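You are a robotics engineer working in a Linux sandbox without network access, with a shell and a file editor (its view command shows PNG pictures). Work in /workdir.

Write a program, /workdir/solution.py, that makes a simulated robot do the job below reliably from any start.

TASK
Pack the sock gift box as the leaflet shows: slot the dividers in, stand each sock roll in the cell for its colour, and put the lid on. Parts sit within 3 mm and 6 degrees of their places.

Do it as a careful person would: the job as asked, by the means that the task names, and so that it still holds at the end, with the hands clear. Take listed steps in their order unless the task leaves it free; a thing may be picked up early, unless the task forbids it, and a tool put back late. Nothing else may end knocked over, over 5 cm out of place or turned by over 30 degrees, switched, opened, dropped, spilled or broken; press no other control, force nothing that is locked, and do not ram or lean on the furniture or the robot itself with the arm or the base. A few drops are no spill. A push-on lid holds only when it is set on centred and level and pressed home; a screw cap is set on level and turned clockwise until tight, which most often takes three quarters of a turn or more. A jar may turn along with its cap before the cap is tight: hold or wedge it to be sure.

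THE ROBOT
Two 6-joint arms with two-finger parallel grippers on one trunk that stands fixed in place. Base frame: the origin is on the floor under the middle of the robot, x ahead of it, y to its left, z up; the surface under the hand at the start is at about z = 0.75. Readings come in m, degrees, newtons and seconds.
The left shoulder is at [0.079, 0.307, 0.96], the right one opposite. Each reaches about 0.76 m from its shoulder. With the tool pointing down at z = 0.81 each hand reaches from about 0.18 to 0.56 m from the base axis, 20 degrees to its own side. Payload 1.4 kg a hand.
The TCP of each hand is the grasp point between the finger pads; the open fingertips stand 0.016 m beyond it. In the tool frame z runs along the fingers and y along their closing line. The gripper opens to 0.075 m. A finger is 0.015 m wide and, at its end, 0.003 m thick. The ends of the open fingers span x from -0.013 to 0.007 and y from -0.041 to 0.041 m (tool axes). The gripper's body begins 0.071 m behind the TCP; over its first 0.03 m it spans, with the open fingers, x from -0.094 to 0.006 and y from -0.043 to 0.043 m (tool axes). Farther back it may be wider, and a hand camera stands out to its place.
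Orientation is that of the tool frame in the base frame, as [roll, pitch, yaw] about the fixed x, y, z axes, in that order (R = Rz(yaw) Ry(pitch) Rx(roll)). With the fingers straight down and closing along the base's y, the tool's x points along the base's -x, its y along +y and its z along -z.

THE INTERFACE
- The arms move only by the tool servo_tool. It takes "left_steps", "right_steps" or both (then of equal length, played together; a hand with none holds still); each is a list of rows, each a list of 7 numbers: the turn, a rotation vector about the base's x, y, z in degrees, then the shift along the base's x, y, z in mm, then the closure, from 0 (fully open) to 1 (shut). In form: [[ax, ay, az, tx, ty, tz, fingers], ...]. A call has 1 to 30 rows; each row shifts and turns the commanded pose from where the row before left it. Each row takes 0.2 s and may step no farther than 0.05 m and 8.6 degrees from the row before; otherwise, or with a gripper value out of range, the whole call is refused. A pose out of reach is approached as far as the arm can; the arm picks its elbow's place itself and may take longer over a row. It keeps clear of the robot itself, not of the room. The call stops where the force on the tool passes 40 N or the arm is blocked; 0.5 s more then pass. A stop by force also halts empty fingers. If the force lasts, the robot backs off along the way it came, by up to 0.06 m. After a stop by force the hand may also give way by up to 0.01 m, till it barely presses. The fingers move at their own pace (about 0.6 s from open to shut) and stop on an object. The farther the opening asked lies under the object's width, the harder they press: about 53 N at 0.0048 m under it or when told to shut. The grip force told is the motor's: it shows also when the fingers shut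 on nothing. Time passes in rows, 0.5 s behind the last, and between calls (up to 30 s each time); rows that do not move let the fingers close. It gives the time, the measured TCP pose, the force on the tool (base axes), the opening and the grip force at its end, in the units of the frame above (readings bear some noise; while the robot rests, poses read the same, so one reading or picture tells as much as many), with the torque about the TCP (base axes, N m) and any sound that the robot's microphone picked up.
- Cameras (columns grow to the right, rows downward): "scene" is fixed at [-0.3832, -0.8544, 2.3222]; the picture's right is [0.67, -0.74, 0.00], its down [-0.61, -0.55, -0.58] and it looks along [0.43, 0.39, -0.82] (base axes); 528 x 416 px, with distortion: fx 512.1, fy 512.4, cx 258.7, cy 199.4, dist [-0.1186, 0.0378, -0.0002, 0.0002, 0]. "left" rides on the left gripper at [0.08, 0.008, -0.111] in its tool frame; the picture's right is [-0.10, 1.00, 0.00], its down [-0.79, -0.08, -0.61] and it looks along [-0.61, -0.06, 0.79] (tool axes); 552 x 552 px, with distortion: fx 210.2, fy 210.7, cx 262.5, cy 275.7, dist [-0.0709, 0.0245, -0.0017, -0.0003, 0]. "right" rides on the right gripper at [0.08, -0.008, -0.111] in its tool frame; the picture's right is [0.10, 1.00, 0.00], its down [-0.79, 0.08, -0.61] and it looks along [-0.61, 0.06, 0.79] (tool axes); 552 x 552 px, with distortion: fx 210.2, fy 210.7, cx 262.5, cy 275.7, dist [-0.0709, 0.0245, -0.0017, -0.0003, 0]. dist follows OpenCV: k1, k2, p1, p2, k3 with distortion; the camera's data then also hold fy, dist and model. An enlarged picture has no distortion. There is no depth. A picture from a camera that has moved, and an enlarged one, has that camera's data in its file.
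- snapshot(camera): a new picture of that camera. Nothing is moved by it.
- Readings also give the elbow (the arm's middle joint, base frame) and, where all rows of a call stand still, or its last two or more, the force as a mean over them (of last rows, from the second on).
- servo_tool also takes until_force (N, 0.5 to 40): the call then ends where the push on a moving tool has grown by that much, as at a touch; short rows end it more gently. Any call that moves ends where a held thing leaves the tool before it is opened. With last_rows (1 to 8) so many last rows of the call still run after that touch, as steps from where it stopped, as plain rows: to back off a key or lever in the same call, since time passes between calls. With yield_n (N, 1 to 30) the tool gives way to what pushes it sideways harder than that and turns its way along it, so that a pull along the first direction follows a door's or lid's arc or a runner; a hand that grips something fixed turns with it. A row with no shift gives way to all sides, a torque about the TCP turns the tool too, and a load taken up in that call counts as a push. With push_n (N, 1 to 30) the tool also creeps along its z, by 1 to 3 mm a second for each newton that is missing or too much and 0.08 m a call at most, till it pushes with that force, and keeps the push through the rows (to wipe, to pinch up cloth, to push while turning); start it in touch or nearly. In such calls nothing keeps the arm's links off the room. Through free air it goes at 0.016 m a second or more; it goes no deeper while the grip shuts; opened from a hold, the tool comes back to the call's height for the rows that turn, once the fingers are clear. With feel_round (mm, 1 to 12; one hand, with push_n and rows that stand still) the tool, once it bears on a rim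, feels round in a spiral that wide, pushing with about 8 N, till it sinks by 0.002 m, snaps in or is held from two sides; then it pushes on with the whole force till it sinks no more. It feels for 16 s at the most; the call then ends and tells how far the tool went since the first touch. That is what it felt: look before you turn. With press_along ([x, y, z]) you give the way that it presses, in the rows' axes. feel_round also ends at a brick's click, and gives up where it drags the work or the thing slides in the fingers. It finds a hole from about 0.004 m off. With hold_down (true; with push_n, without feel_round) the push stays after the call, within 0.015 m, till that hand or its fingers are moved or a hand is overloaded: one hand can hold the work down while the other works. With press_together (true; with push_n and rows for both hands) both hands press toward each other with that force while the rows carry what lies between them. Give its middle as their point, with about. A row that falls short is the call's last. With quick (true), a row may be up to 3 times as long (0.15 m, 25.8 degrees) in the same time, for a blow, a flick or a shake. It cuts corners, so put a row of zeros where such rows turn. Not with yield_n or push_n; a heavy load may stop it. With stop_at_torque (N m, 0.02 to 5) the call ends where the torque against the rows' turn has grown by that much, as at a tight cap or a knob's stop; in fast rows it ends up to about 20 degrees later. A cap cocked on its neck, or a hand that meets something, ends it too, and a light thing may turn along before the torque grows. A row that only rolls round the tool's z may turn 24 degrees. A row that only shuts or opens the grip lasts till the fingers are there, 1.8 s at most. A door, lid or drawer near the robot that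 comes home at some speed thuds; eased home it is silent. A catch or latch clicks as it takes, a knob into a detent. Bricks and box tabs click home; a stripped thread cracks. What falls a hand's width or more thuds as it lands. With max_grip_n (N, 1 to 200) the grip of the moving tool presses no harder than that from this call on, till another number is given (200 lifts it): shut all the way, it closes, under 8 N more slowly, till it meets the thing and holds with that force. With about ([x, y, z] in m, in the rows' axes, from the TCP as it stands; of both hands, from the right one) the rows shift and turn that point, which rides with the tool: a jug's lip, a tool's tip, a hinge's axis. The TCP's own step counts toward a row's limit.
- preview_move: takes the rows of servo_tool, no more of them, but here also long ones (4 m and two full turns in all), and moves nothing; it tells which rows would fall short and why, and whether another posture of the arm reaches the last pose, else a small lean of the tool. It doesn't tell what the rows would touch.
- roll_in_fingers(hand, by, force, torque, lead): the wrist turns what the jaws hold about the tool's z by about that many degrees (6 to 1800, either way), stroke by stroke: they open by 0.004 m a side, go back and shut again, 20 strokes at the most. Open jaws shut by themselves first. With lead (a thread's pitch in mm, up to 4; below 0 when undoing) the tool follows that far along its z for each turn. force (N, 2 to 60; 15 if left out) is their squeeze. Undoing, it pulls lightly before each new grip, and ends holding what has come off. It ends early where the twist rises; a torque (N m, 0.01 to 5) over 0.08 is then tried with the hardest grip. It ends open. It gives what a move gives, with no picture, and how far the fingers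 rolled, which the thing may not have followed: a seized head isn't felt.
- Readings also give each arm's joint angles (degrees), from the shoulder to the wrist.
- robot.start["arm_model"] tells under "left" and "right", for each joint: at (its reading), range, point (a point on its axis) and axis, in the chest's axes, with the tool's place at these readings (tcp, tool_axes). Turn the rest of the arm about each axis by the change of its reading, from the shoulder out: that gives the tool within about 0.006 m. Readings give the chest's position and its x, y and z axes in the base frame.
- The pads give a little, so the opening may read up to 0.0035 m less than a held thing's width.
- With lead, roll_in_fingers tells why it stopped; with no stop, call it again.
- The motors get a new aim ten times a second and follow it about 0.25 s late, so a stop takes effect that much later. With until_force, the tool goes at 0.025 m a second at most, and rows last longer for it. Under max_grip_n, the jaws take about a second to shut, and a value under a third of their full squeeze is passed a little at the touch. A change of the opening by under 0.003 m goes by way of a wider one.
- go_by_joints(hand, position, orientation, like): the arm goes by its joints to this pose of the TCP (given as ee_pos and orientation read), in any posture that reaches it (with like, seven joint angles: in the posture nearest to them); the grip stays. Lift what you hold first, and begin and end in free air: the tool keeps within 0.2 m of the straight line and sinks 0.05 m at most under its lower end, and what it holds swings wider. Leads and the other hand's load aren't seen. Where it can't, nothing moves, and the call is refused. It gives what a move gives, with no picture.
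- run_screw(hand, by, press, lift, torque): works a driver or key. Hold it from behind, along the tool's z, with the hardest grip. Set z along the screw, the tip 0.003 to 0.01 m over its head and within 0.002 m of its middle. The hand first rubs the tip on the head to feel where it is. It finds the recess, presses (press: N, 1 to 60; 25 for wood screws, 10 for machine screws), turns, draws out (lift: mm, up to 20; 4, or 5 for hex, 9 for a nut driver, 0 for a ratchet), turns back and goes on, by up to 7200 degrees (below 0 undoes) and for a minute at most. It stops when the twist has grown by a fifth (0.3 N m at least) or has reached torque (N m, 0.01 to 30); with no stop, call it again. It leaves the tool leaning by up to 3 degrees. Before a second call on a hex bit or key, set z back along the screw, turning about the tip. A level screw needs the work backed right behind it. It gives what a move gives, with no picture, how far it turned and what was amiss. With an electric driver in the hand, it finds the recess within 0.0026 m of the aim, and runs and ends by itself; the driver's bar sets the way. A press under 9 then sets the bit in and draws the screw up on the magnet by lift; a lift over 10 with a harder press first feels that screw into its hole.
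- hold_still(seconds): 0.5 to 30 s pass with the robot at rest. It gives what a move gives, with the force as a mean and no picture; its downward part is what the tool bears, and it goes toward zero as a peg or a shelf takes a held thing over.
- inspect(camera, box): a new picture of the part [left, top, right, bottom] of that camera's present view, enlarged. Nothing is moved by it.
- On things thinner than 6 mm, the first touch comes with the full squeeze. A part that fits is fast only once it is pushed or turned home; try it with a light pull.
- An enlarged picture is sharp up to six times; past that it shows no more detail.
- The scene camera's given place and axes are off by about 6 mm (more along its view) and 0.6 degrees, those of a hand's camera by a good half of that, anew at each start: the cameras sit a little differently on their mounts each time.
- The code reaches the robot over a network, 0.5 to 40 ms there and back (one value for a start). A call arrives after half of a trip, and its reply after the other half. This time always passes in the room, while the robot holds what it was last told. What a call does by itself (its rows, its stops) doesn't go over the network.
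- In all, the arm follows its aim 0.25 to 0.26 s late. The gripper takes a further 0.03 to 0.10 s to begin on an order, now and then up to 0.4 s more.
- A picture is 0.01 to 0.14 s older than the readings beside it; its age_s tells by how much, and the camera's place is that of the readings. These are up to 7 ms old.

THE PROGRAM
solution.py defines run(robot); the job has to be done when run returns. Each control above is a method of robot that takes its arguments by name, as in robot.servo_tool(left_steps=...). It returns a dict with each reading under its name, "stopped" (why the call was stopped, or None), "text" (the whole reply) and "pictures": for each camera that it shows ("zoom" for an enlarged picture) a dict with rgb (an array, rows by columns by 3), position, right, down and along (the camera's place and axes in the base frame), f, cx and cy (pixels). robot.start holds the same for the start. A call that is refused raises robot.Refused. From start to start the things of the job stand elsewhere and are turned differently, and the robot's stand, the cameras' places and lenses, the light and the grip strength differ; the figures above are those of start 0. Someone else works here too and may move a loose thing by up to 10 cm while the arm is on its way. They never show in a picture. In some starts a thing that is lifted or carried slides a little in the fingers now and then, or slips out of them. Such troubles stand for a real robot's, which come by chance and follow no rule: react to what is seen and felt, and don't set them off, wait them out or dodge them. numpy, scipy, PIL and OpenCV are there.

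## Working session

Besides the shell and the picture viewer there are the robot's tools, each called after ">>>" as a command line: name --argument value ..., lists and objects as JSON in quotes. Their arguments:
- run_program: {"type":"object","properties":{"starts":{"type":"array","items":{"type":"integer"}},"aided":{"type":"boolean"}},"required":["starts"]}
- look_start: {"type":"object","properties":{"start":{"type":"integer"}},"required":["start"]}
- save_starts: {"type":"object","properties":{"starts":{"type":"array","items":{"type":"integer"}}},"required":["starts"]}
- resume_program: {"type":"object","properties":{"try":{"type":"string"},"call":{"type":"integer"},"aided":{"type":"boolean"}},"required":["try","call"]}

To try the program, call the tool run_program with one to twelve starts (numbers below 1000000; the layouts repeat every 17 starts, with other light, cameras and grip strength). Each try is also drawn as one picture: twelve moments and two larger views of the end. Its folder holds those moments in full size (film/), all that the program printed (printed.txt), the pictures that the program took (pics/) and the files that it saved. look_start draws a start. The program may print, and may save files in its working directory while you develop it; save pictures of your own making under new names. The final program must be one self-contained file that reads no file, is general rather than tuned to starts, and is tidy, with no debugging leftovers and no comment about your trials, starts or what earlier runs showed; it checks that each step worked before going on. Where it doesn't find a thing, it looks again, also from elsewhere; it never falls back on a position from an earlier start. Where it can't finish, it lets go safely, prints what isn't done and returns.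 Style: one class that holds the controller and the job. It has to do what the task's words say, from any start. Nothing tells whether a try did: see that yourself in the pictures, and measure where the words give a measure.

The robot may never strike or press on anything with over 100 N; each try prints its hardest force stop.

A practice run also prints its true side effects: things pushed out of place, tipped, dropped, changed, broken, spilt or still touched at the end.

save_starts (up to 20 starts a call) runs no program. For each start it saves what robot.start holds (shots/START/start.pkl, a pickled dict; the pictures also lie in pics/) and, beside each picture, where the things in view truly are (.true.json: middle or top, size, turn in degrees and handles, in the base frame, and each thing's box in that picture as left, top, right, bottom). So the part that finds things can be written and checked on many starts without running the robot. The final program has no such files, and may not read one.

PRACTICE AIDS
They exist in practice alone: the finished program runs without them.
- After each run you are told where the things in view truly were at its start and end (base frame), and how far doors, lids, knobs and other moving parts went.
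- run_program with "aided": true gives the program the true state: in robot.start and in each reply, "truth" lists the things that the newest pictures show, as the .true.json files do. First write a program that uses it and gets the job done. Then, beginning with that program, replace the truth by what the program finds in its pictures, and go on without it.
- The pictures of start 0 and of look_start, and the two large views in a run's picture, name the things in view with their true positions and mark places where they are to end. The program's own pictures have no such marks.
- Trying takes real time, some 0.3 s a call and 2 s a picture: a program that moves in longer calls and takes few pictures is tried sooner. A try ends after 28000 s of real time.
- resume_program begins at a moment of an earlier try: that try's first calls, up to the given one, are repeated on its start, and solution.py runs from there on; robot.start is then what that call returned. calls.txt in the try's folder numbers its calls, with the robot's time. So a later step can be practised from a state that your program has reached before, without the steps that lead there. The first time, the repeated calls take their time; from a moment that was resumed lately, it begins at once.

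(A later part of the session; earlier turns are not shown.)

>>> run_program --starts '[70,71,73,74,75,76,79,81,82,68,69,72]' --aided true

```text
start 70: the program ran to its end; ended at 974 s after 972 calls; force stops 0; side effects: none; picture: runs/019_start70/film.png
truly, at the start (base frame, m): gift box middle [0.49, -0.1, 0.771], turned -90.0 degrees; long divider middle [0.54, -0.415, 0.772], turned -90.0 degrees; long divider middle [0.58, -0.415, 0.772], turned -90.0 degrees; short divider middle [0.42, -0.415, 0.772], turned -90.0 degrees; short divider middle [0.46, -0.415, 0.772], turned -90.0 degrees; short divider middle [0.5, -0.415, 0.772], turned -90.0 degrees; pink sock roll middle [0.5, 0.113, 0.78], turned -90.0 degrees; yellow sock roll middle [0.434, 0.423, 0.776], turned -87.0 degrees; green sock roll middle [0.571, 0.249, 0.78], turned -16.0 degrees; red sock roll middle [0.417, 0.287, 0.781], turned -157.0 degrees; blue sock roll middle [0.5, 0.249, 0.78], turned 58.0 degrees; grey sock roll middle [0.743, 0.061, 0.776], turned -64.0 degrees; grey sock roll middle [0.429, 0.113, 0.78], turned 132.0 degrees; blue sock roll middle [0.571, 0.317, 0.78], turned 169.0 degrees; red sock roll middle [0.552, 0.388, 0.776], turned -56.0 degrees; green sock roll middle [0.5, 0.181, 0.78], turned -117.0 degrees
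truly, at the end (base frame, m): gift box middle [0.489, -0.098, 0.771], turned -90.0 degrees; long divider middle [0.515, -0.098, 0.772], turned 90.0 degrees; long divider middle [0.464, -0.099, 0.772], turned 90.0 degrees; short divider middle [0.49, -0.098, 0.772], turned 0.0 degrees; short divider middle [0.489, -0.047, 0.772], turned -180.0 degrees; short divider middle [0.489, -0.149, 0.772], turned 0.0 degrees; pink sock roll middle [0.54, -0.022, 0.78], turned -112.0 degrees; yellow sock roll middle [0.438, -0.124, 0.78], turned -152.0 degrees; green sock roll middle [0.541, -0.123, 0.78], turned -51.0 degrees; red sock roll middle [0.541, -0.176, 0.78], turned 147.0 degrees; blue sock roll middle [0.489, -0.022, 0.78], turned 28.0 degrees; grey sock roll middle [0.49, -0.072, 0.78], turned -86.0 degrees; grey sock roll middle [0.489, -0.124, 0.78], turned 114.0 degrees; blue sock roll middle [0.49, -0.175, 0.78], turned 120.0 degrees; red sock roll middle [0.438, -0.021, 0.78], turned -106.0 degrees; green sock roll middle [0.438, -0.073, 0.78], turned -146.0 degrees
The gift box is packed and closed.

start 71: the program ran to its end; ended at 937 s after 917 calls; force stops 0; side effects: none; picture: runs/019_start71/film.png
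truly, at the start (base frame, m): gift box middle [0.49, -0.05, 0.771], turned -90.0 degrees; long divider middle [0.54, -0.365, 0.772], turned -90.0 degrees; long divider middle [0.58, -0.365, 0.772], turned -90.0 degrees; short divider middle [0.42, -0.365, 0.772], turned -90.0 degrees; short divider middle [0.46, -0.365, 0.772], turned -90.0 degrees; short divider middle [0.5, -0.365, 0.772], turned -90.0 degrees; pink sock roll middle [0.521, 0.165, 0.78], turned -78.0 degrees; yellow sock roll middle [0.438, 0.217, 0.78], turned -41.0 degrees; green sock roll middle [0.567, 0.291, 0.78], turned 19.0 degrees; red sock roll middle [0.424, 0.436, 0.776], turned -72.0 degrees; blue sock roll middle [0.493, 0.298, 0.78], turned 70.0 degrees; grey sock roll middle [0.591, 0.18, 0.78], turned 107.0 degrees; grey sock roll middle [0.376, 0.121, 0.776], turned 105.0 degrees; blue sock roll middle [0.548, 0.38, 0.78], turned -179.0 degrees; red sock roll middle [0.417, 0.318, 0.78], turned 174.0 degrees; green sock roll middle [0.472, 0.375, 0.781], turned 94.0 degrees
truly, at the end (base frame, m): gift box middle [0.49, -0.05, 0.771], turned -90.0 degrees; long divider middle [0.465, -0.05, 0.772], turned 90.0 degrees; long divider middle [0.515, -0.05, 0.772], turned 90.0 degrees; short divider middle [0.49, -0.051, 0.772], turned -180.0 degrees; short divider middle [0.49, 0.001, 0.772], turned 0.0 degrees; short divider middle [0.49, -0.101, 0.772], turned 0.0 degrees; pink sock roll middle [0.439, -0.128, 0.78], turned -110.0 degrees; yellow sock roll middle [0.541, -0.024, 0.78], turned -73.0 degrees; green sock roll middle [0.542, -0.076, 0.78], turned -28.0 degrees; red sock roll middle [0.438, 0.027, 0.78], turned -139.0 degrees; blue sock roll middle [0.49,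 -0.128, 0.78], turned 25.0 degrees; grey sock roll middle [0.49, -0.077, 0.78], turned 79.0 degrees; grey sock roll middle [0.489, -0.025, 0.78], turned 87.0 degrees; blue sock roll middle [0.49, 0.028, 0.78], turned 130.0 degrees; red sock roll middle [0.543, -0.127, 0.78], turned 130.0 degrees; green sock roll middle [0.438, -0.024, 0.78], turned 43.0 degrees
The gift box is packed and closed.

start 73: the program ran to its end; ended at 790 s after 800 calls; force stops 0; side effects: none; picture: runs/019_start73/film.png
truly, at the start (base frame, m): gift box middle [0.39, 0.0, 0.771], turned -90.0 degrees; long divider middle [0.44, -0.315, 0.772], turned -90.0 degrees; long divider middle [0.48, -0.315, 0.772], turned -90.0 degrees; short divider middle [0.32, -0.315, 0.772], turned -90.0 degrees; short divider middle [0.36, -0.315, 0.772], turned -90.0 degrees; short divider middle [0.4, -0.315, 0.772], turned -90.0 degrees; pink sock roll middle [0.578, 0.19, 0.776], turned -35.0 degrees; yellow sock roll middle [0.271, 0.289, 0.776], turned -25.0 degrees; green sock roll middle [0.41, 0.536, 0.776], turned -90.0 degrees; red sock roll middle [0.29, 0.486, 0.776], turned -90.0 degrees; blue sock roll middle [0.4, 0.349, 0.78], turned 58.0 degrees; grey sock roll middle [0.471, 0.213, 0.78], turned 95.0 degrees; grey sock roll middle [0.319, 0.15, 0.776], turned 83.0 degrees; blue sock roll middle [0.471, 0.417, 0.78], turned 169.0 degrees; red sock roll middle [0.485, 0.49, 0.776], turned -71.0 degrees; green sock roll middle [0.327, 0.387, 0.78], turned 10.0 degrees
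truly, at the end (base frame, m): gift box middle [0.39, 0.003, 0.771], turned -90.0 degrees; long divider middle [0.416, 0.003, 0.772], turned 90.0 degrees; long divider middle [0.365, 0.003, 0.772], turned 90.0 degrees; short divider middle [0.391, -0.047, 0.772], turned 0.0 degrees; short divider middle [0.39, 0.055, 0.772], turned 180.0 degrees; short divider middle [0.39, 0.003, 0.772], turned 0.0 degrees; pink sock roll middle [0.441, 0.081, 0.78], turned -75.0 degrees; yellow sock roll middle [0.338, -0.022, 0.78], turned -22.0 degrees; green sock roll middle [0.339, 0.029, 0.78], turned -168.0 degrees; red sock roll middle [0.339, 0.081, 0.78], turned 172.0 degrees; blue sock roll middle [0.39, -0.074, 0.78], turned 11.0 degrees; grey sock roll middle [0.389, -0.022, 0.78], turned 62.0 degrees; grey sock roll middle [0.39, 0.028, 0.78], turned 67.0 degrees; blue sock roll middle [0.39, 0.08, 0.78], turned 108.0 degrees; red sock roll middle [0.441, -0.073, 0.78], turned -141.0 degrees; green sock roll middle [0.441, -0.023, 0.78], turned -59.0 degrees
The gift box is packed and closed.

start 74: the program ran to its end; ended at 902 s after 880 calls; force stops 0; side effects: none; picture: runs/019_start74/film.png
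truly, at the start (base frame, m): gift box middle [0.49, -0.15, 0.771], turned -90.0 degrees; long divider middle [0.54, -0.465, 0.772], turned -90.0 degrees; long divider middle [0.58, -0.465, 0.772], turned -90.0 degrees; short divider middle [0.42, -0.465, 0.772], turned -90.0 degrees; short divider middle [0.46, -0.465, 0.772], turned -90.0 degrees; short divider middle [0.5, -0.465, 0.772], turned -90.0 degrees; pink sock roll middle [0.584, 0.399, 0.776], turned 176.0 degrees; yellow sock roll middle [0.429, 0.131, 0.78], turned -53.0 degrees; green sock roll middle [0.501, 0.271, 0.78], turned 150.0 degrees; red sock roll middle [0.429, 0.267, 0.78], turned 21.0 degrees; blue sock roll middle [0.5, 0.199, 0.78], turned 58.0 degrees; grey sock roll middle [0.571, 0.063, 0.78], turned 95.0 degrees; grey sock roll middle [0.376, 0.006, 0.776], turned -167.0 degrees; blue sock roll middle [0.484, 0.34, 0.776], turned 149.0 degrees; red sock roll middle [0.729, 0.029, 0.776], turned 47.0 degrees; green sock roll middle [0.5, 0.131, 0.78], turned -117.0 degrees
truly, at the end (base frame, m): gift box middle [0.49, -0.151, 0.771], turned -90.0 degrees; long divider middle [0.464, -0.151, 0.772], turned 90.0 degrees; long divider middle [0.516, -0.151, 0.772], turned 90.0 degrees; short divider middle [0.49, -0.151, 0.772], turned 0.0 degrees; short divider middle [0.49, -0.1, 0.772], turned 0.0 degrees; short divider middle [0.49, -0.202, 0.772], turned 0.0 degrees; pink sock roll middle [0.542, -0.074, 0.78], turned 118.0 degrees; yellow sock roll middle [0.438, -0.177, 0.78], turned -80.0 degrees; green sock roll middle [0.438, -0.125, 0.78], turned 113.0 degrees; red sock roll middle [0.542, -0.228, 0.78], turned -39.0 degrees; blue sock roll middle [0.49, -0.073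, 0.78], turned 30.0 degrees; grey sock roll middle [0.49, -0.125, 0.78], turned 75.0 degrees; grey sock roll middle [0.491, -0.176, 0.78], turned -173.0 degrees; blue sock roll middle [0.489, -0.227, 0.78], turned 102.0 degrees; red sock roll middle [0.439, -0.074, 0.78], turned 24.0 degrees; green sock roll middle [0.541, -0.177, 0.78], turned -112.0 degrees
The gift box is packed and closed.

start 75: the program ran to its end; ended at 771 s after 782 calls; force stops 0; side effects: none; picture: runs/019_start75/film.png
truly, at the start (base frame, m): gift box middle [0.34, 0.0, 0.771], turned -90.0 degrees; long divider middle [0.39, -0.315, 0.772], turned -90.0 degrees; long divider middle [0.43, -0.315, 0.772], turned -90.0 degrees; short divider middle [0.27, -0.315, 0.772], turned -90.0 degrees; short divider middle [0.31, -0.315, 0.772], turned -90.0 degrees; short divider middle [0.35, -0.315, 0.772], turned -90.0 degrees; pink sock roll middle [0.61, 0.164, 0.776], turned -169.0 degrees; yellow sock roll middle [0.219, 0.347, 0.778], turned 61.0 degrees; green sock roll middle [0.361, 0.369, 0.78], turned -4.0 degrees; red sock roll middle [0.387, 0.526, 0.776], turned -139.0 degrees; blue sock roll middle [0.532, 0.154, 0.776], turned 167.0 degrees; grey sock roll middle [0.421, 0.213, 0.78], turned 95.0 degrees; grey sock roll middle [0.279, 0.213, 0.78], turned 132.0 degrees; blue sock roll middle [0.421, 0.417, 0.78], turned 169.0 degrees; red sock roll middle [0.304, 0.349, 0.78], turned 176.0 degrees; green sock roll middle [0.35, 0.281, 0.78], turned -117.0 degrees
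truly, at the end (base frame, m): gift box middle [0.337, 0.004, 0.771], turned -90.0 degrees; long divider middle [0.312, 0.005, 0.772], turned 90.0 degrees; long divider middle [0.363, 0.004, 0.772], turned 90.0 degrees; short divider middle [0.338, 0.005, 0.772], turned 0.0 degrees; short divider middle [0.337, 0.056, 0.772], turned 0.0 degrees; short divider middle [0.337, -0.046, 0.772], turned 0.0 degrees; pink sock roll middle [0.388, 0.082, 0.78], turned 161.0 degrees; yellow sock roll middle [0.285, -0.021, 0.78], turned 72.0 degrees; green sock roll middle [0.286, 0.031, 0.78], turned -67.0 degrees; red sock roll middle [0.286, 0.082, 0.78], turned 141.0 degrees; blue sock roll middle [0.338, -0.072, 0.78], turned 141.0 degrees; grey sock roll middle [0.337, -0.022, 0.78], turned 60.0 degrees; grey sock roll middle [0.337, 0.03, 0.78], turned 132.0 degrees; blue sock roll middle [0.337, 0.082, 0.78], turned 112.0 degrees; red sock roll middle [0.389, -0.073, 0.78], turned 116.0 degrees; green sock roll middle [0.388, -0.022, 0.78], turned -158.0 degrees
The gift box is packed and closed.

start 76: the program ran to its end; ended at 889 s after 880 calls; force stops 0; side effects: none; picture: runs/019_start76/film.png
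truly, at the start (base frame, m): gift box middle [0.44, -0.15, 0.771], turned -90.0 degrees; long divider middle [0.49, -0.465, 0.772], turned -90.0 degrees; long divider middle [0.53, -0.465, 0.772], turned -90.0 degrees; short divider middle [0.37, -0.465, 0.772], turned -90.0 degrees; short divider middle [0.41, -0.465, 0.772], turned -90.0 degrees; short divider middle [0.45, -0.465, 0.772], turned -90.0 degrees; pink sock roll middle [0.45, 0.063, 0.78], turned -90.0 degrees; yellow sock roll middle [0.379, 0.131, 0.78], turned -53.0 degrees; green sock roll middle [0.521, 0.199, 0.78], turned -16.0 degrees; red sock roll middle [0.379, 0.267, 0.78], turned 21.0 degrees; blue sock roll middle [0.519, 0.356, 0.776], turned 92.0 degrees; grey sock roll middle [0.701, 0.01, 0.776], turned 2.0 degrees; grey sock roll middle [0.379, 0.063, 0.78], turned 132.0 degrees; blue sock roll middle [0.521, 0.267, 0.78], turned 169.0 degrees; red sock roll middle [0.449, 0.177, 0.78], turned -104.0 degrees; green sock roll middle [0.448, 0.4, 0.776], turned 178.0 degrees
truly, at the end (base frame, m): gift box middle [0.438, -0.143, 0.771], turned -90.0 degrees; long divider middle [0.464, -0.143, 0.772], turned 90.0 degrees; long divider middle [0.413, -0.143, 0.772], turned 90.0 degrees; short divider middle [0.438, -0.143, 0.772], turned 0.0 degrees; short divider middle [0.438, -0.092, 0.772], turned 0.0 degrees; short divider middle [0.438, -0.194, 0.772], turned 0.0 degrees; pink sock roll middle [0.387, -0.22, 0.78], turned -120.0 degrees; yellow sock roll middle [0.386, -0.168, 0.78], turned -70.0 degrees; green sock roll middle [0.49, -0.169, 0.78], turned -51.0 degrees; red sock roll middle [0.386, -0.065, 0.78], turned -21.0 degrees; blue sock roll middle [0.438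, -0.065, 0.78], turned 40.0 degrees; grey sock roll middle [0.437, -0.117, 0.78], turned -22.0 degrees; grey sock roll middle [0.438, -0.17, 0.78], turned 124.0 degrees; blue sock roll middle [0.439, -0.221, 0.78], turned 119.0 degrees; red sock roll middle [0.49, -0.221, 0.78], turned -144.0 degrees; green sock roll middle [0.386, -0.117, 0.78], turned 112.0 degrees
The gift box is packed and closed.

start 79: the program ran to its end; ended at 883 s after 879 calls; force stops 0; side effects: none; picture: runs/019_start79/film.png
truly, at the start (base frame, m): gift box middle [0.49, -0.1, 0.771], turned -90.0 degrees; long divider middle [0.54, -0.415, 0.772], turned -90.0 degrees; long divider middle [0.58, -0.415, 0.772], turned -90.0 degrees; short divider middle [0.42, -0.415, 0.772], turned -90.0 degrees; short divider middle [0.46, -0.415, 0.772], turned -90.0 degrees; short divider middle [0.5, -0.415, 0.772], turned -90.0 degrees; pink sock roll middle [0.5, 0.113, 0.78], turned -90.0 degrees; yellow sock roll middle [0.429, 0.181, 0.78], turned -53.0 degrees; green sock roll middle [0.571, 0.249, 0.78], turned -16.0 degrees; red sock roll middle [0.429, 0.317, 0.78], turned 21.0 degrees; blue sock roll middle [0.522, 0.447, 0.776], turned -151.0 degrees; grey sock roll middle [0.702, 0.101, 0.776], turned 122.0 degrees; grey sock roll middle [0.429, 0.113, 0.78], turned 132.0 degrees; blue sock roll middle [0.527, 0.324, 0.78], turned 133.0 degrees; red sock roll middle [0.429, 0.249, 0.78], turned -154.0 degrees; green sock roll middle [0.5, 0.181, 0.78], turned -117.0 degrees
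truly, at the end (base frame, m): gift box middle [0.489, -0.098, 0.771], turned -89.0 degrees; long divider middle [0.464, -0.099, 0.772], turned 91.0 degrees; long divider middle [0.515, -0.098, 0.772], turned 91.0 degrees; short divider middle [0.489, -0.098, 0.772], turned 1.0 degrees; short divider middle [0.488, -0.047, 0.772], turned -180.0 degrees; short divider middle [0.49, -0.149, 0.772], turned 1.0 degrees; pink sock roll middle [0.54, -0.021, 0.78], turned -111.0 degrees; yellow sock roll middle [0.438, -0.124, 0.78], turned -83.0 degrees; green sock roll middle [0.541, -0.124, 0.78], turned -51.0 degrees; red sock roll middle [0.436, -0.022, 0.78], turned -21.0 degrees; blue sock roll middle [0.488, -0.022, 0.78], turned 145.0 degrees; grey sock roll middle [0.488, -0.073, 0.78], turned 110.0 degrees; grey sock roll middle [0.489, -0.124, 0.78], turned 127.0 degrees; blue sock roll middle [0.491, -0.175, 0.78], turned 84.0 degrees; red sock roll middle [0.541, -0.175, 0.78], turned 163.0 degrees; green sock roll middle [0.438, -0.073, 0.78], turned -146.0 degrees
The gift box is packed and closed.

start 81: the program ran to its end; ended at 910 s after 872 calls; force stops 0; side effects: none; picture: runs/019_start81/film.png
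truly, at the start (base frame, m): gift box middle [0.49, -0.15, 0.771], turned -90.0 degrees; long divider middle [0.54, -0.465, 0.772], turned -90.0 degrees; long divider middle [0.58, -0.465, 0.772], turned -90.0 degrees; short divider middle [0.42, -0.465, 0.772], turned -90.0 degrees; short divider middle [0.46, -0.465, 0.772], turned -90.0 degrees; short divider middle [0.5, -0.465, 0.772], turned -90.0 degrees; pink sock roll middle [0.5, 0.063, 0.78], turned -90.0 degrees; yellow sock roll middle [0.429, 0.131, 0.78], turned -53.0 degrees; green sock roll middle [0.571, 0.199, 0.78], turned -16.0 degrees; red sock roll middle [0.497, 0.251, 0.78], turned -108.0 degrees; blue sock roll middle [0.379, 0.366, 0.776], turned -115.0 degrees; grey sock roll middle [0.571, 0.063, 0.78], turned 95.0 degrees; grey sock roll middle [0.429, 0.063, 0.78], turned 132.0 degrees; blue sock roll middle [0.571, 0.267, 0.78], turned 169.0 degrees; red sock roll middle [0.429, 0.199, 0.78], turned -154.0 degrees; green sock roll middle [0.741, 0.009, 0.776], turned 110.0 degrees
truly, at the end (base frame, m): gift box middle [0.49, -0.149, 0.771], turned -90.0 degrees; long divider middle [0.464, -0.149, 0.772], turned 90.0 degrees; long divider middle [0.515, -0.149, 0.772], turned 90.0 degrees; short divider middle [0.49, -0.149, 0.772], turned 0.0 degrees; short divider middle [0.49, -0.098, 0.772], turned 0.0 degrees; short divider middle [0.49, -0.2, 0.772], turned 0.0 degrees; pink sock roll middle [0.439, -0.227, 0.78], turned -119.0 degrees; yellow sock roll middle [0.439, -0.176, 0.78], turned -70.0 degrees; green sock roll middle [0.541, -0.174, 0.78], turned -50.0 degrees; red sock roll middle [0.438, -0.072, 0.78], turned -146.0 degrees; blue sock roll middle [0.489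, -0.072, 0.78], turned -169.0 degrees; grey sock roll middle [0.489, -0.123, 0.78], turned 75.0 degrees; grey sock roll middle [0.49, -0.174, 0.78], turned 125.0 degrees; blue sock roll middle [0.491, -0.226, 0.78], turned 132.0 degrees; red sock roll middle [0.542, -0.225, 0.78], turned 160.0 degrees; green sock roll middle [0.438, -0.123, 0.78], turned 84.0 degrees
The gift box is packed and closed.

start 82: the program ran to its end; ended at 783 s after 794 calls; force stops 0; side effects: none; picture: runs/019_start82/film.png
truly, at the start (base frame, m): gift box middle [0.34, 0.0, 0.771], turned -90.0 degrees; long divider middle [0.39, -0.315, 0.772], turned -90.0 degrees; long divider middle [0.43, -0.315, 0.772], turned -90.0 degrees; short divider middle [0.27, -0.315, 0.772], turned -90.0 degrees; short divider middle [0.31, -0.315, 0.772], turned -90.0 degrees; short divider middle [0.35, -0.315, 0.772], turned -90.0 degrees; pink sock roll middle [0.35, 0.213, 0.78], turned -90.0 degrees; yellow sock roll middle [0.279, 0.281, 0.78], turned -53.0 degrees; green sock roll middle [0.282, 0.425, 0.78], turned 180.0 degrees; red sock roll middle [0.281, 0.355, 0.78], turned -100.0 degrees; blue sock roll middle [0.35, 0.349, 0.78], turned 58.0 degrees; grey sock roll middle [0.578, 0.171, 0.776], turned -47.0 degrees; grey sock roll middle [0.279, 0.213, 0.78], turned 132.0 degrees; blue sock roll middle [0.373, 0.415, 0.78], turned 178.0 degrees; red sock roll middle [0.392, 0.558, 0.776], turned -92.0 degrees; green sock roll middle [0.35, 0.281, 0.78], turned -117.0 degrees
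truly, at the end (base frame, m): gift box middle [0.34, 0.003, 0.771], turned -90.0 degrees; long divider middle [0.365, 0.003, 0.772], turned 90.0 degrees; long divider middle [0.314, 0.003, 0.772], turned 90.0 degrees; short divider middle [0.339, 0.003, 0.772], turned 0.0 degrees; short divider middle [0.34, 0.054, 0.772], turned -1.0 degrees; short divider middle [0.34, -0.048, 0.772], turned 0.0 degrees; pink sock roll middle [0.391, 0.08, 0.78], turned -129.0 degrees; yellow sock roll middle [0.288, -0.023, 0.78], turned -163.0 degrees; green sock roll middle [0.288, 0.029, 0.78], turned 80.0 degrees; red sock roll middle [0.39, -0.075, 0.78], turned -162.0 degrees; blue sock roll middle [0.339, -0.074, 0.78], turned 6.0 degrees; grey sock roll middle [0.339, -0.023, 0.78], turned -82.0 degrees; grey sock roll middle [0.339, 0.029, 0.78], turned 131.0 degrees; blue sock roll middle [0.34, 0.081, 0.78], turned 112.0 degrees; red sock roll middle [0.288, 0.081, 0.78], turned -172.0 degrees; green sock roll middle [0.391, -0.023, 0.78], turned -167.0 degrees
The gift box is packed and closed.

start 68: the program ran to its end; ended at 785 s after 790 calls; force stops 0; side effects: none; picture: runs/019_start68/film.png
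truly, at the start (base frame, m): gift box middle [0.39, -0.2, 0.771], turned -90.0 degrees; long divider middle [0.44, -0.515, 0.772], turned -90.0 degrees; long divider middle [0.48, -0.515, 0.772], turned -90.0 degrees; short divider middle [0.32, -0.515, 0.772], turned -90.0 degrees; short divider middle [0.36, -0.515, 0.772], turned -90.0 degrees; short divider middle [0.4, -0.515, 0.772], turned -90.0 degrees; pink sock roll middle [0.421, 0.015, 0.78], turned -78.0 degrees; yellow sock roll middle [0.368, 0.284, 0.776], turned -113.0 degrees; green sock roll middle [0.462, 0.163, 0.78], turned -4.0 degrees; red sock roll middle [0.288, 0.322, 0.776], turned 135.0 degrees; blue sock roll middle [0.341, 0.144, 0.78], turned -80.0 degrees; grey sock roll middle [0.326, 0.067, 0.78], turned -171.0 degrees; grey sock roll middle [0.28, 0.005, 0.776], turned -35.0 degrees; blue sock roll middle [0.636, -0.021, 0.776], turned 119.0 degrees; red sock roll middle [0.451, 0.346, 0.776], turned -157.0 degrees; green sock roll middle [0.407, 0.082, 0.78], turned -105.0 degrees
truly, at the end (base frame, m): gift box middle [0.388, -0.2, 0.771], turned -90.0 degrees; long divider middle [0.414, -0.2, 0.772], turned 90.0 degrees; long divider middle [0.363, -0.2, 0.772], turned 90.0 degrees; short divider middle [0.388, -0.251, 0.772], turned 0.0 degrees; short divider middle [0.388, -0.2, 0.772], turned 0.0 degrees; short divider middle [0.389, -0.149, 0.772], turned 0.0 degrees; pink sock roll middle [0.337, -0.277, 0.78], turned -115.0 degrees; yellow sock roll middle [0.439, -0.175, 0.78], turned -163.0 degrees; green sock roll middle [0.337, -0.174, 0.78], turned -36.0 degrees; red sock roll middle [0.44, -0.277, 0.78], turned 68.0 degrees; blue sock roll middle [0.387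, -0.277, 0.78], turned -134.0 degrees; grey sock roll middle [0.388, -0.225, 0.78], turned -178.0 degrees; grey sock roll middle [0.388, -0.173, 0.78], turned -46.0 degrees; blue sock roll middle [0.389, -0.122, 0.78], turned 95.0 degrees; red sock roll middle [0.337, -0.122, 0.78], turned 147.0 degrees; green sock roll middle [0.439, -0.226, 0.78], turned -107.0 degrees
The gift box is packed and closed.

start 69: the program ran to its end; ended at 825 s after 826 calls; force stops 0; side effects: none; picture: runs/019_start69/film.png
truly, at the start (base frame, m): gift box middle [0.39, -0.2, 0.771], turned -90.0 degrees; long divider middle [0.44, -0.515, 0.772], turned -90.0 degrees; long divider middle [0.48, -0.515, 0.772], turned -90.0 degrees; short divider middle [0.32, -0.515, 0.772], turned -90.0 degrees; short divider middle [0.36, -0.515, 0.772], turned -90.0 degrees; short divider middle [0.4, -0.515, 0.772], turned -90.0 degrees; pink sock roll middle [0.606, 0.011, 0.776], turned -111.0 degrees; yellow sock roll middle [0.321, 0.084, 0.78], turned -56.0 degrees; green sock roll middle [0.481, 0.189, 0.78], turned 97.0 degrees; red sock roll middle [0.328, 0.22, 0.78], turned 18.0 degrees; blue sock roll middle [0.396, 0.149, 0.78], turned 55.0 degrees; grey sock roll middle [0.46, 0.009, 0.78], turned 92.0 degrees; grey sock roll middle [0.302, -0.041, 0.776], turned 165.0 degrees; blue sock roll middle [0.362, 0.356, 0.776], turned 152.0 degrees; red sock roll middle [0.459, 0.313, 0.776], turned 144.0 degrees; green sock roll middle [0.392, 0.081, 0.78], turned -120.0 degrees
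truly, at the end (base frame, m): gift box middle [0.388, -0.2, 0.771], turned -90.0 degrees; long divider middle [0.413, -0.2, 0.772], turned 90.0 degrees; long divider middle [0.362, -0.2, 0.772], turned 90.0 degrees; short divider middle [0.388, -0.251, 0.772], turned 0.0 degrees; short divider middle [0.388, -0.149, 0.772], turned 0.0 degrees; short divider middle [0.388, -0.2, 0.772], turned 0.0 degrees; pink sock roll middle [0.439, -0.122, 0.78], turned -129.0 degrees; yellow sock roll middle [0.337, -0.225, 0.78], turned -56.0 degrees; green sock roll middle [0.337, -0.175, 0.78], turned 62.0 degrees; red sock roll middle [0.44, -0.277, 0.78], turned -43.0 degrees; blue sock roll middle [0.388, -0.277, 0.78], turned 5.0 degrees; grey sock roll middle [0.388, -0.226, 0.78], turned 81.0 degrees; grey sock roll middle [0.388, -0.175, 0.78], turned 159.0 degrees; blue sock roll middle [0.388, -0.123, 0.78], turned 96.0 degrees; red sock roll middle [0.337, -0.123, 0.78], turned 94.0 degrees; green sock roll middle [0.439, -0.226, 0.78], turned -124.0 degrees
The gift box is packed and closed.

start 72: the program ran to its end; ended at 835 s after 828 calls; force stops 0; side effects: none; picture: runs/019_start72/film.png
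truly, at the start (base frame, m): gift box middle [0.44, -0.1, 0.771], turned -90.0 degrees; long divider middle [0.49, -0.415, 0.772], turned -90.0 degrees; long divider middle [0.53, -0.415, 0.772], turned -90.0 degrees; short divider middle [0.37, -0.415, 0.772], turned -90.0 degrees; short divider middle [0.41, -0.415, 0.772], turned -90.0 degrees; short divider middle [0.45, -0.415, 0.772], turned -90.0 degrees; pink sock roll middle [0.45, 0.113, 0.78], turned -90.0 degrees; yellow sock roll middle [0.379, 0.181, 0.78], turned -53.0 degrees; green sock roll middle [0.4, 0.389, 0.776], turned -56.0 degrees; red sock roll middle [0.545, 0.384, 0.776], turned 105.0 degrees; blue sock roll middle [0.48, 0.387, 0.776], turned -10.0 degrees; grey sock roll middle [0.652, 0.086, 0.776], turned 79.0 degrees; grey sock roll middle [0.379, 0.113, 0.78], turned 132.0 degrees; blue sock roll middle [0.482, 0.248, 0.78], turned 166.0 degrees; red sock roll middle [0.379, 0.249, 0.78], turned -154.0 degrees; green sock roll middle [0.45, 0.181, 0.78], turned -117.0 degrees
truly, at the end (base frame, m): gift box middle [0.438, -0.099, 0.771], turned -90.0 degrees; long divider middle [0.464, -0.098, 0.772], turned 90.0 degrees; long divider middle [0.413, -0.099, 0.772], turned 90.0 degrees; short divider middle [0.438, -0.047, 0.772], turned 0.0 degrees; short divider middle [0.438, -0.098, 0.772], turned 0.0 degrees; short divider middle [0.439, -0.149, 0.772], turned 0.0 degrees; pink sock roll middle [0.488, -0.021, 0.78], turned -112.0 degrees; yellow sock roll middle [0.386, -0.124, 0.78], turned -75.0 degrees; green sock roll middle [0.386, -0.073, 0.78], turned -120.0 degrees; red sock roll middle [0.387, -0.021, 0.78], turned 51.0 degrees; blue sock roll middle [0.438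, -0.02, 0.78], turned -61.0 degrees; grey sock roll middle [0.438, -0.072, 0.78], turned 55.0 degrees; grey sock roll middle [0.439, -0.124, 0.78], turned 114.0 degrees; blue sock roll middle [0.439, -0.176, 0.78], turned 110.0 degrees; red sock roll middle [0.491, -0.175, 0.78], turned 167.0 degrees; green sock roll middle [0.49, -0.123, 0.78], turned -145.0 degrees
The gift box is packed and closed.
```

```bash
cd /workdir/dev; python3 sc.py 019; ls ../runs/019_start71 ../runs/019_start71/film | grep -v '^[vs][0-9]'
```

```text
019_start68 takeDiv 5 caught 0 push 0 carry 13 put 12 find 1/1 lid 1 stops 0 text 0 END 790 calls 784.7 s; real 1123
    yaw -90.0 pink(0.0,-0.5) yell(0.0,-0.5) gree(0.0,0.5) red (1.0,-0.5) blue(-1.0,-0.5) grey(0.0,0.5) grey(0.0,1.5) blue(1.0,1.5) red (0.0,1.5) gree(0.0,-0.5)
019_start69 takeDiv 6 caught 1 push 0 carry 12 put 12 find 1/1 lid 1 stops 0 text 0 END 826 calls 825.3 s; real 1160
    yaw -90.0 pink(0.0,1.5) yell(0.0,0.5) gree(0.0,-0.5) red (1.0,-0.5) blue(0.0,-0.5) grey(0.0,-0.5) grey(0.0,-0.5) blue(0.0,0.5) red (0.0,0.5) gree(0.0,-0.5)
019_start70 takeDiv 5 caught 3 push 0 carry 14 put 14 find 1/1 lid 1 stops 0 text 0 END 972 calls 973.8 s; real 1424
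    yaw -90.0 pink(0.0,-0.5) yell(0.0,-0.5) gree(1.0,0.5) red (1.0,-1.5) blue(0.0,-0.5) grey(1.0,0.5) grey(0.0,-0.5) blue(1.0,-0.5) red (0.0,0.5) gree(0.0,-0.5)
019_start71 takeDiv 5 caught 4 push 0 carry 13 put 13 find 1/1 lid 1 stops 0 text 0 END 917 calls 937.3 s; real 1359
    yaw -90.0 pink(0.0,-1.5) yell(0.0,0.5) gree(1.0,-0.5) red (-1.0,0.5) blue(0.0,-1.5) grey(0.0,-1.5) grey(-1.0,-0.5) blue(0.0,1.5) red (2.0,-0.5) gree(-1.0,0.5)
019_start72 takeDiv 5 caught 2 push 0 carry 14 put 13 find 1/1 lid 1 stops 0 text 0 END 828 calls 835.3 s; real 1174
    yaw -90.0 pink(-1.0,1.5) yell(-1.0,0.5) gree(-1.0,0.5) red (0.0,1.5) blue(0.0,2.5) grey(0.0,1.5) grey(1.0,0.5) blue(1.0,-0.5) red (2.0,0.5) gree(1.0,1.5)
019_start73 takeDiv 6 caught 0 push 0 carry 12 put 12 find 1/1 lid 1 stops 0 text 0 END 800 calls 789.8 s; real 1126
    yaw -90.0 pink(0.0,1.5) yell(-1.0,0.5) gree(0.0,0.5) red (0.0,1.5) blue(0.0,-0.5) grey(-1.0,0.5) grey(0.0,-0.5) blue(0.0,0.5) red (0.0,0.5) gree(0.0,-0.5)
019_start74 takeDiv 5 caught 3 push 0 carry 15 put 14 find 1/1 lid 1 stops 0 text 0 END 880 calls 902.4 s; real 1250
    yaw -90.0 pink(1.0,0.5) yell(-1.0,-0.5) gree(-1.0,0.5) red (1.0,-0.5) blue(0.0,1.5) grey(0.0,0.5) grey(1.0,0.5) blue(-1.0,0.5) red (0.0,0.5) gree(0.0,-0.5)
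019_start75 takeDiv 5 caught 4 push 0 carry 13 put 13 find 1/1 lid 1 stops 0 text 0 END 782 calls 771.2 s; real 1099
    yaw -90.0 pink(0.0,1.5) yell(-1.0,0.5) gree(0.0,1.5) red (0.0,1.5) blue(1.0,0.5) grey(0.0,-0.5) grey(0.0,0.5) blue(0.0,1.5) red (1.0,-0.5) gree(0.0,-0.5)
019_start76 takeDiv 5 caught 3 push 0 carry 13 put 13 find 1/1 lid 1 stops 0 text 0 END 880 calls 889.4 s; real 1251
    yaw -90.0 pink(0.0,-0.5) yell(-1.0,0.5) gree(1.0,-0.5) red (-1.0,1.5) blue(0.0,1.5) grey(-1.0,0.5) grey(0.0,-1.5) blue(1.0,-1.5) red (1.0,-1.5) gree(-1.0,0.5)
019_start79 takeDiv 6 caught 2 push 0 carry 12 put 12 find 1/1 lid 1 stops 0 text 0 END 879 calls 883.0 s; real 1286
    yaw -89.0 pink(1.3,-0.4) yell(-0.4,0.4) gree(0.5,-1.4) red (-0.7,0.4) blue(0.3,-0.5) grey(-0.6,-0.5) grey(-0.5,-0.5) blue(0.7,-0.5) red (-0.4,-1.4) gree(0.4,0.4)
019_start81 takeDiv 5 caught 2 push 0 carry 13 put 13 find 1/1 lid 1 stops 0 text 0 END 872 calls 909.5 s; real 1316
    yaw -90.0 pink(0.0,-1.5) yell(0.0,-1.5) gree(0.0,0.5) red (-1.0,0.5) blue(-1.0,0.5) grey(-1.0,0.5) grey(0.0,0.5) blue(1.0,-0.5) red (1.0,0.5) gree(-1.0,0.5)
019_start82 takeDiv 5 caught 2 push 0 carry 15 put 12 find 1/1 lid 1 stops 0 text 0 END 794 calls 782.8 s; real 1082
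    yaw -90.0 pink(0.0,0.5) yell(-1.0,-0.5) gree(-1.0,0.5) red (-1.0,-1.5) blue(-1.0,-0.5) grey(-1.0,-0.5) grey(-1.0,0.5) blue(0.0,1.5) red (-1.0,1.5) gree(0.0,-0.5)
../runs/019_start71:
calls.txt
film
film.png
log.txt
pics
printed.txt
solution.py
start.pkl

../runs/019_start71/film:
00_0s.png
01_45s.png
02_86s.png
03_111s.png
04_163s.png
05_231s.png
06_321s.png
07_440s.png
08_603s.png
09_706s.png
10_828s.png
11_937s.png
```

View /workdir/runs/019_start71/film.png

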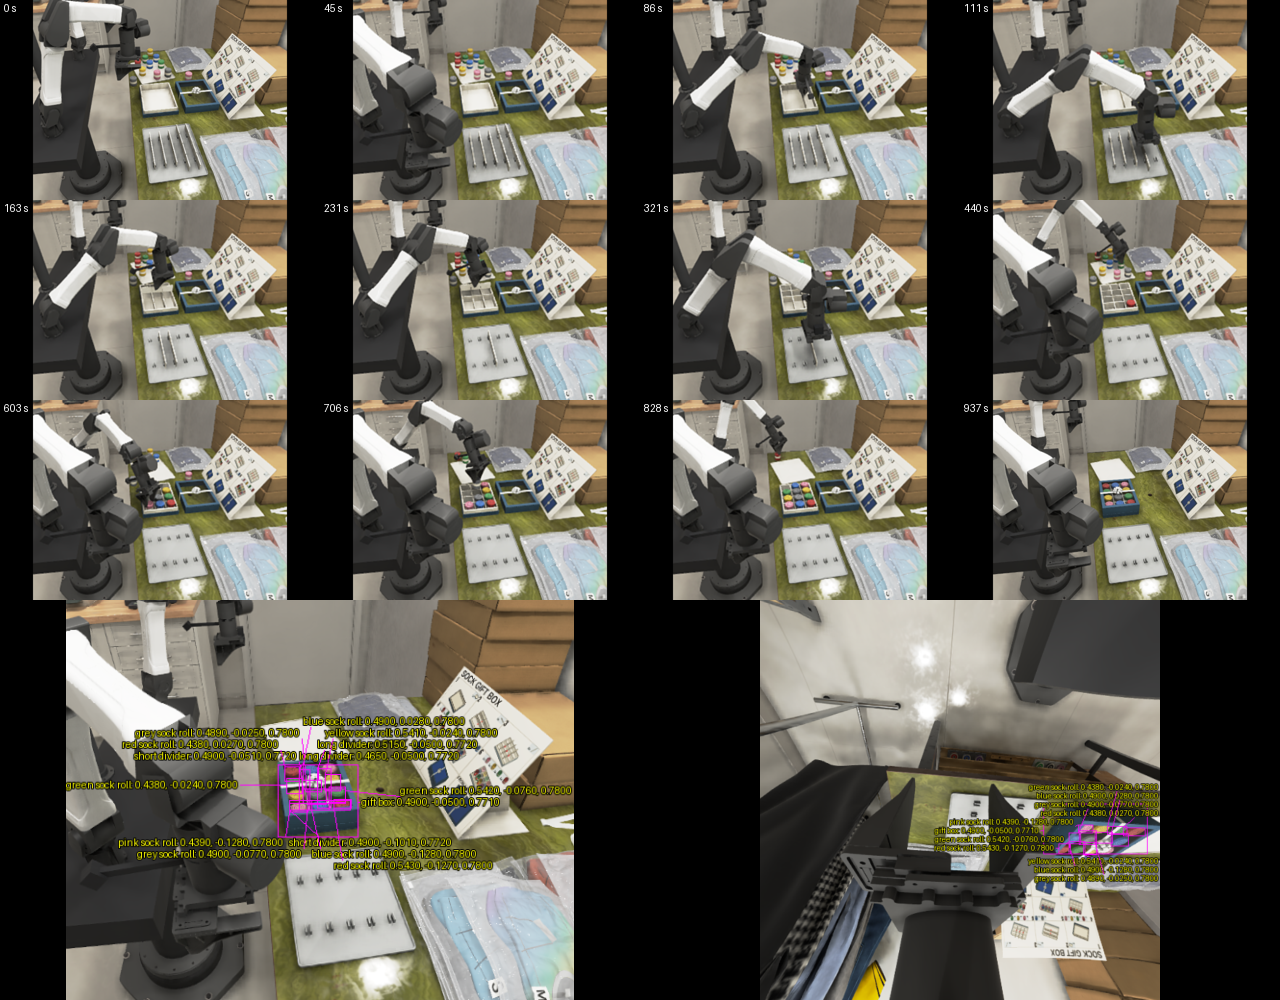

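```bash
cd /workdir/dev; for s in 68 69 70 71 72 73 74 75 76 79 81 82; do echo -n "$s: "; grep -E "^#[0-9]+ (lid|home|pressed|plan (left|right))" ../runs/019_start$s/log.txt | (grep -E "plan|pressed" ; true) | tr '\n' ' '; grep -E "^#[0-9]+ lid" ../runs/019_start$s/log.txt | tail -1; done; for s in 69 73 79; do echo == $s; grep -E "^#[0-9]+ (>> take_div|>> insert|hover|held|dividers)" ../runs/019_start$s/log.txt | head -34 | cut -c1-150 | grep -B4 -A1 "take_div" | grep -v "^--" | awk '/insert/{next}1' | head -24; done
```

```text
68: #743 plan right 6.7 25.0 10.57 #784 pressed [-0.9 -0.4 -0.6 -0.1  0.2  0.1] [-1.1, -0.2, 10.0] #788 lid [ 0.6  0.9 22.  -0.2  0.   0. ]
69: #783 plan right 7.0 22.0 10.96 #820 pressed [-0.7 -0.6 -1.1 -0.1  0.3 -0.1] [-1.0, 0.7, 8.0] #824 lid [ 0.3  0.5 22.2 -0.2  0.1 -0.1]
70: #918 plan right 0.44 52.0 37.26 #966 pressed [-0.8 -1.  -2.1 -0.4  0.4  0. ] [-0.5, -1.5, 9.2] #970 lid [ 0.7  1.4 21.5  0.   0.2 -0.2]
71: #851 plan right -3.22 52.0 41.57 #911 pressed [-2.1  0.  -1.6 -0.3  0.3  0.1] [-0.5, 1.1, 7.5] #915 lid [ 1.1 -0.4 21.4 -0.2  0.1 -0.3]
72: #785 plan right 4.9 43.0 18.81 #822 pressed [-1.  -0.8 -0.6 -0.2 -0.1  0. ] [0.8, 0.7, 8.1] #826 lid [ 0.5  0.4 21.8 -0.2  0.1  0. ]
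73: #754 plan right 5.5 37.0 30.28 #794 pressed [-2.2  0.3 -1.8  0.1  0.3  0.3] [-0.1, -0.2, 10.1] #798 lid [-0.1  0.4 22.2 -0.2  0.   0.2]
74: #828 plan right 3.21 46.0 13.49 #874 pressed [-1.6 -0.5 -2.4 -0.1  0.1  0. ] [-1.3, 1.3, 9.0] #878 lid [ 1.3  1.2 22.7 -0.   0.2 -0. ]
75: #735 plan right 6.15 28.0 30.99 #776 pressed [-0.6 -0.5 -1.1 -0.1  0.   0.2] [0.2, 0.4, 7.7] #780 lid [ 0.1 -0.  21.  -0.1  0.1  0.1]
76: #827 plan right 5.5 37.0 15.08 #874 pressed [-1.5  0.1 -1.1 -0.2  0.3  0.1] [-0.2, -0.5, 7.3] #878 lid [ 0.   1.1 21.5 -0.2  0.2 -0.1]
79: #798 plan right 0.57 52.0 37.32 #873 pressed [-0.7 -1.2 -2.1 -0.3  0.3 -0.2] [-2.4, -1.6, 8.7] #877 lid [ 1.8  1.1 22.5  0.   0.2 -0. ]
81: #826 plan right 4.09 43.0 13.54 #866 pressed [-1.8  0.2 -2.2 -0.1  0.4 -0. ] [1.6, 0.9, 8.3] #870 lid [ 0.2 -0.1 21.7 -0.2  0.2 -0. ]
82: #749 plan left 6.1 31.0 -30.58 #788 pressed [-0.5  1.  -0.8  0.2  0.2 -0.2] [-1.9, 0.4, 10.2] #792 lid [-0.1 -0.2 22.5  0.2  0.  -0.1]
== 69
#27 dividers (209.0 [ 428.9 -519.5] 2.39 True) (209.0 [ 468.8 -519.4] 2.03 True) (158.0 [ 388.9 -519.7] 1.54 True) (158.0 [ 348.8 -519. ] 1.43 False) 
#27 >> take_divider right .
#29 hover (209.0 [ 0.2 -1.7  0.  -0.  -0.  -0.4] 1.99)
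#32 hover (209.0 [-0.6  0.1  0.   0.  -0.  -0. ] 1.54)
#39 held [-0.2  0.1  0.  -0.   0.  -0.2] 1.0 0.45
#42 held [-1.  -0.   0.7  0.   0.9  0. ] 1.0 0.48
#67 >> take_divider right .
#69 hover (209.0 [ 0.4 -3.1  0.   0.  -0.  -0.6] 1.93)
#72 hover (209.0 [ 0.1 -0.2  0.   0.  -0.   0. ] 1.45)
#81 held [-1.   0.   0.  -0.   0.  -0.1] 1.0 0.54
#84 held [-0.7 -0.  -0.2  0.   0.5 -0. ] 1.0 0.49
#108 >> take_divider right .
#110 hover (158.0 [-1.2 -3.8  0.   0.  -0.  -0.6] 1.43)
#113 hover (158.0 [ 0.2  0.3 -0.   0.  -0.   0. ] 1.32)
#122 held [-1.2  0.1  0.  -0.   0.  -0.1] 1.0 0.42
#125 held [-0.5 -0.  -0.   0.   0.5 -0. ] 0.94 0.43
#150 >> take_divider right .
#152 hover (158.0 [-1.3 -3.8  0.   0.  -0.  -0.5] 1.45)
#162 held [ 0.2  0.1  0.  -0.   0.  -0.2] 1.0 0.43
#165 held [-0.5 -0.   0.   0.   0.4 -0. ] 1.0 0.42
#190 dividers (158.0 [ 498.7 -563. ] 0.84 True)
#190 >> take_divider right .
#192 hover
#194 dividers (158.0 [ 305.6 -518.9] 1.29 True) (209.0 [ 483.7 -638.4] 0.92 True)
== 73
#25 dividers (209.0 [ 422.2 -325.2] 1.78 True) (209.0 [ 461.3 -326.5] 1.51 True) (158.0 [ 343.6 -321.4] 1.34 False) (158.0 [ 383.  -322.5] 1.3 True) (
#25 >> take_divider right .
#27 hover (209.0 [-6.4  0.8 -0.  -0.  -0.  -0.1] 1.44)
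#30 hover (209.0 [-0.6  0.1  0.   0.  -0.   0.1] 1.29)
#39 held [-0.2 -0.1 -0.   0.  -0.  -0.1] 1.0 0.4
#42 held [-0.2  0.  -0.3 -0.   0.4 -0. ] 1.0 0.4
#65 >> take_divider right .
#67 hover (209.0 [-3.9  1.4  0.  -0.  -0.  -0.6] 1.31)
#71 hover (209.0 [-2.4 -0.   0.   0.  -0.   0.3] 1.2)
#78 held [-0.2 -0.1 -0.   0.  -0.  -0. ] 1.0 0.42
#81 held [-0.3  0.  -0.2 -0.   0.3 -0. ] 1.0 0.37
#104 >> take_divider right .
#106 hover (158.0 [-2.7 -0.9 -0.  -0.   0.  -0.5] 1.3)
#108 hover (158.0 [ 0.7 -0.1  0.  -0.  -0.   0.2] 1.04)
#115 held [-1.7 -0.  -0.   0.  -0.  -0.1] 1.0 0.4
#118 held [-0.   0.  -0.5 -0.   0.2 -0. ] 0.75 0.44
#141 >> take_divider right .
#143 hover
#143 >> take_divider right .
#145 hover (158.0 [ 0.9  0.9  0.   0.  -0.  -0.2] 1.02)
#158 held [-0.2  0.  -0.7 -0.   0.5 -0. ] 0.86 0.43
#189 dividers
#191 dividers (158.0 [ 300.2 -322. ] 1.21 True) (158.0 [ 267.7 -364.6] 0.96 True) (158.0 [ 476.5 -370.5] 0.8 False)
#191 >> take_divider right .
== 79
#25 dividers (209.0 [ 576.7 -427.3] 1.79 True) (158.0 [ 417.8 -425.2] 1.47 True) (209.0 [ 537.  -426.7] 1.43 True) (158.0 [ 386.9 -389. ] 1.25 True) (
#25 >> take_divider right .
#27 hover (209.0 [-1.   2.3  0.   0.  -0.  -0.2] 2.0)
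#30 hover (209.0 [ 0.5  0.1  0.   0.  -0.  -0. ] 1.63)
#39 held [ 0.7 -0.   0.   0.   0.  -0. ] 1.0 0.46
#43 held [ 2.2 -0.  -0.4  0.  -1.4  0. ] 1.0 0.44
#67 >> take_divider right .
#70 hover (209.0 [ 1.8  2.3  0.   0.  -0.  -0.7] 1.91)
#73 hover (209.0 [ 0.5 -0.2  0.   0.  -0.  -0. ] 1.75)
#80 held [-0.5 -0.   0.   0.   0.   0.1] 1.0 0.54
#83 held [-0.7  0.   0.2 -0.   0.7 -0. ] 1.0 0.51
#107 >> take_divider right .
#109 hover (158.0 [ 1.1  1.6  0.   0.  -0.  -0.6] 1.56)
#111 hover (158.0 [ 0.  -0.3 -0.   0.   0.  -0. ] 1.37)
#118 held [-0.  -0.   0.   0.   0.   0.1] 1.0 0.43
#121 held [-0.2  0.  -0.4 -0.   0.2 -0. ] 1.0 0.42
#156 >> take_divider right .
#158 hover
#158 >> take_divider right .
#160 hover (158.0 [-3.  -1.1 -0.   0.   0.  -0.8] 1.48)
#164 hover (158.0 [ 0.6 -0.1 -0.   0.   0.   0. ] 1.42)
#171 held [1.7 0.  0.  0.  0.  0. ] 1.0 0.33
#174 held [-0.2 -0.  -0.2  0.   0.1  0. ] 0.93 0.41
#201 >> take_divider right .
```

```bash
cd /workdir/dev; for s in 82 72 74 68; do echo == $s; grep -E "^#[0-9]+ (move|>> put_roll)" ../runs/019_start$s/log.txt | cut -c1-130 | awk '/put_roll/{p="";next}{if(p!="")print p"\n   -> "$0; p=$0}'; done; grep judged ../runs/019_start72/log.txt | tail -14; cat judge.py
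```

```text
== 82
#373 move left pink [434.3 279.1] to pink [298.  -75.9] tilt 22 -3.2 -35.66 3.74
   -> #376 move left pink [410.5 234. ] to pink [298.  -75.9] tilt 22 -10.66 -35.66 3.65
#414 move left yellow [292.1 281.1] to yellow [401.9  24.6] tilt 22 -39.65 -48.85 3.59
   -> #416 move left yellow [291.3 546.1] to yellow [401.9  24.6] tilt 22 46.78 -48.85 3.32
#584 move left grey [274.8 234. ] to grey [350.2  24.9] tilt 27 4.92 -43.47 3.17
   -> #586 move left grey [289.  213.4] to grey [350.2  24.9] tilt 27 -42.71 -43.47 2.62
== 72
#272 move left blue [491.4 258.9] to blue [ 452.6 -168.6] tilt 40 -5.44 -50.04 3.21
   -> #275 move left blue [517.2 313.7] to blue [ 452.6 -168.6] tilt 40 1.72 -50.04 3.26
== 74
#709 move left green [498.2 269.7] to green [ 434.8 -127.8] tilt 32 -3.96 -48.78 3.55
   -> #714 move left green [474.5 206. ] to green [ 434.8 -127.8] tilt 32 -12.77 -48.78 3.44
== 68
#472 move left yellow [349.7 242.8] to yellow [ 342.  -219.2] tilt 36 -11.17 -39.49 3.08
   -> #475 move left yellow [373.6 226.1] to yellow [ 342.  -219.2] tilt 36 -13.27 -39.49 3.05
#731 judged green [-0.8  0.1] 1
#770 judged red [0.2 1. ] 1
#774 judged red [ 1.6 -0.1] 1
#775 judged blue [ 0.1 -0.7] 1
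#776 judged green [0.1 0.4] 1
#777 judged pink [0.3 0.4] 1
#778 judged yellow [ 0.3 -0. ] 1
#779 judged grey [ 0.3 -0.3] 1
#780 judged pink [-0.5  0.2] 1
#781 judged yellow [-0.6  0.6] 1
#782 judged grey [-0.2  0.5] 1
#783 judged blue [-0.1  1.2] 1
#784 judged green [-1.   0.1] 1
#785 judged red [0.4 0.6] 1
from tools import *
from evalbox import *
import sys
O=pickle.load(open('/tmp/puts.pkl','rb')); R=[]; miss=0
for o in O:
    if o.t is None or not o.first: continue
    r='017_start'+o.r; L=open(rundir(r)+'/log.txt').read(); n=min(k for k in map(int,re.findall(r'#(\d+) judged',L)) if k>o.stn)
    nb=max(k for k in map(int,re.findall(r'#(\d+) box ',L)) if k<n)
    vb=view(r,nb); p=packer(vb); b=p.spot_box(vb,p.box,(8,8,4,1.5,1.5,3),12,(-2,0,2))
    if b is None: continue
    v=view(r,nb+1); box=v.pose@inverse(vb.pose)@b.pose; place=box@upright((*o.cell,FLOOR)); q=spot_packed_roll(v,place)
    if q is None: miss+=1; print('miss',r,n,o.tilt); continue
    top=carry(inverse(place)@q,(0,0,52))[:2]; e=eye_in(v,place)-(0,0,52); u=e[:2]/length(e[:2]); d=top-o.t[:2]
    R.append((np.degrees(np.arctan2(length(e[:2]),e[2])),d@u,np.cross(np.r_[u,0],np.r_[d,0])[2],*d,*o.cell,*offset(place,q)[:3],*top))
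R=np.array(R); print(len(R),miss)
for lo,hi in ((0,30),(30,45),(45,55),(55,65),(65,90)):
    S=R[(R[:,0]>lo)&(R[:,0]<=hi)]
    if len(S): print(lo,len(S),S[:,1:5].mean(0),S[:,1:5].std(0),'z',S[:,9].mean().round(2))
print('vs cell',np.polyfit(R[:,5],R[:,3],1),np.polyfit(R[:,6],R[:,4],1)*(100,1))
```

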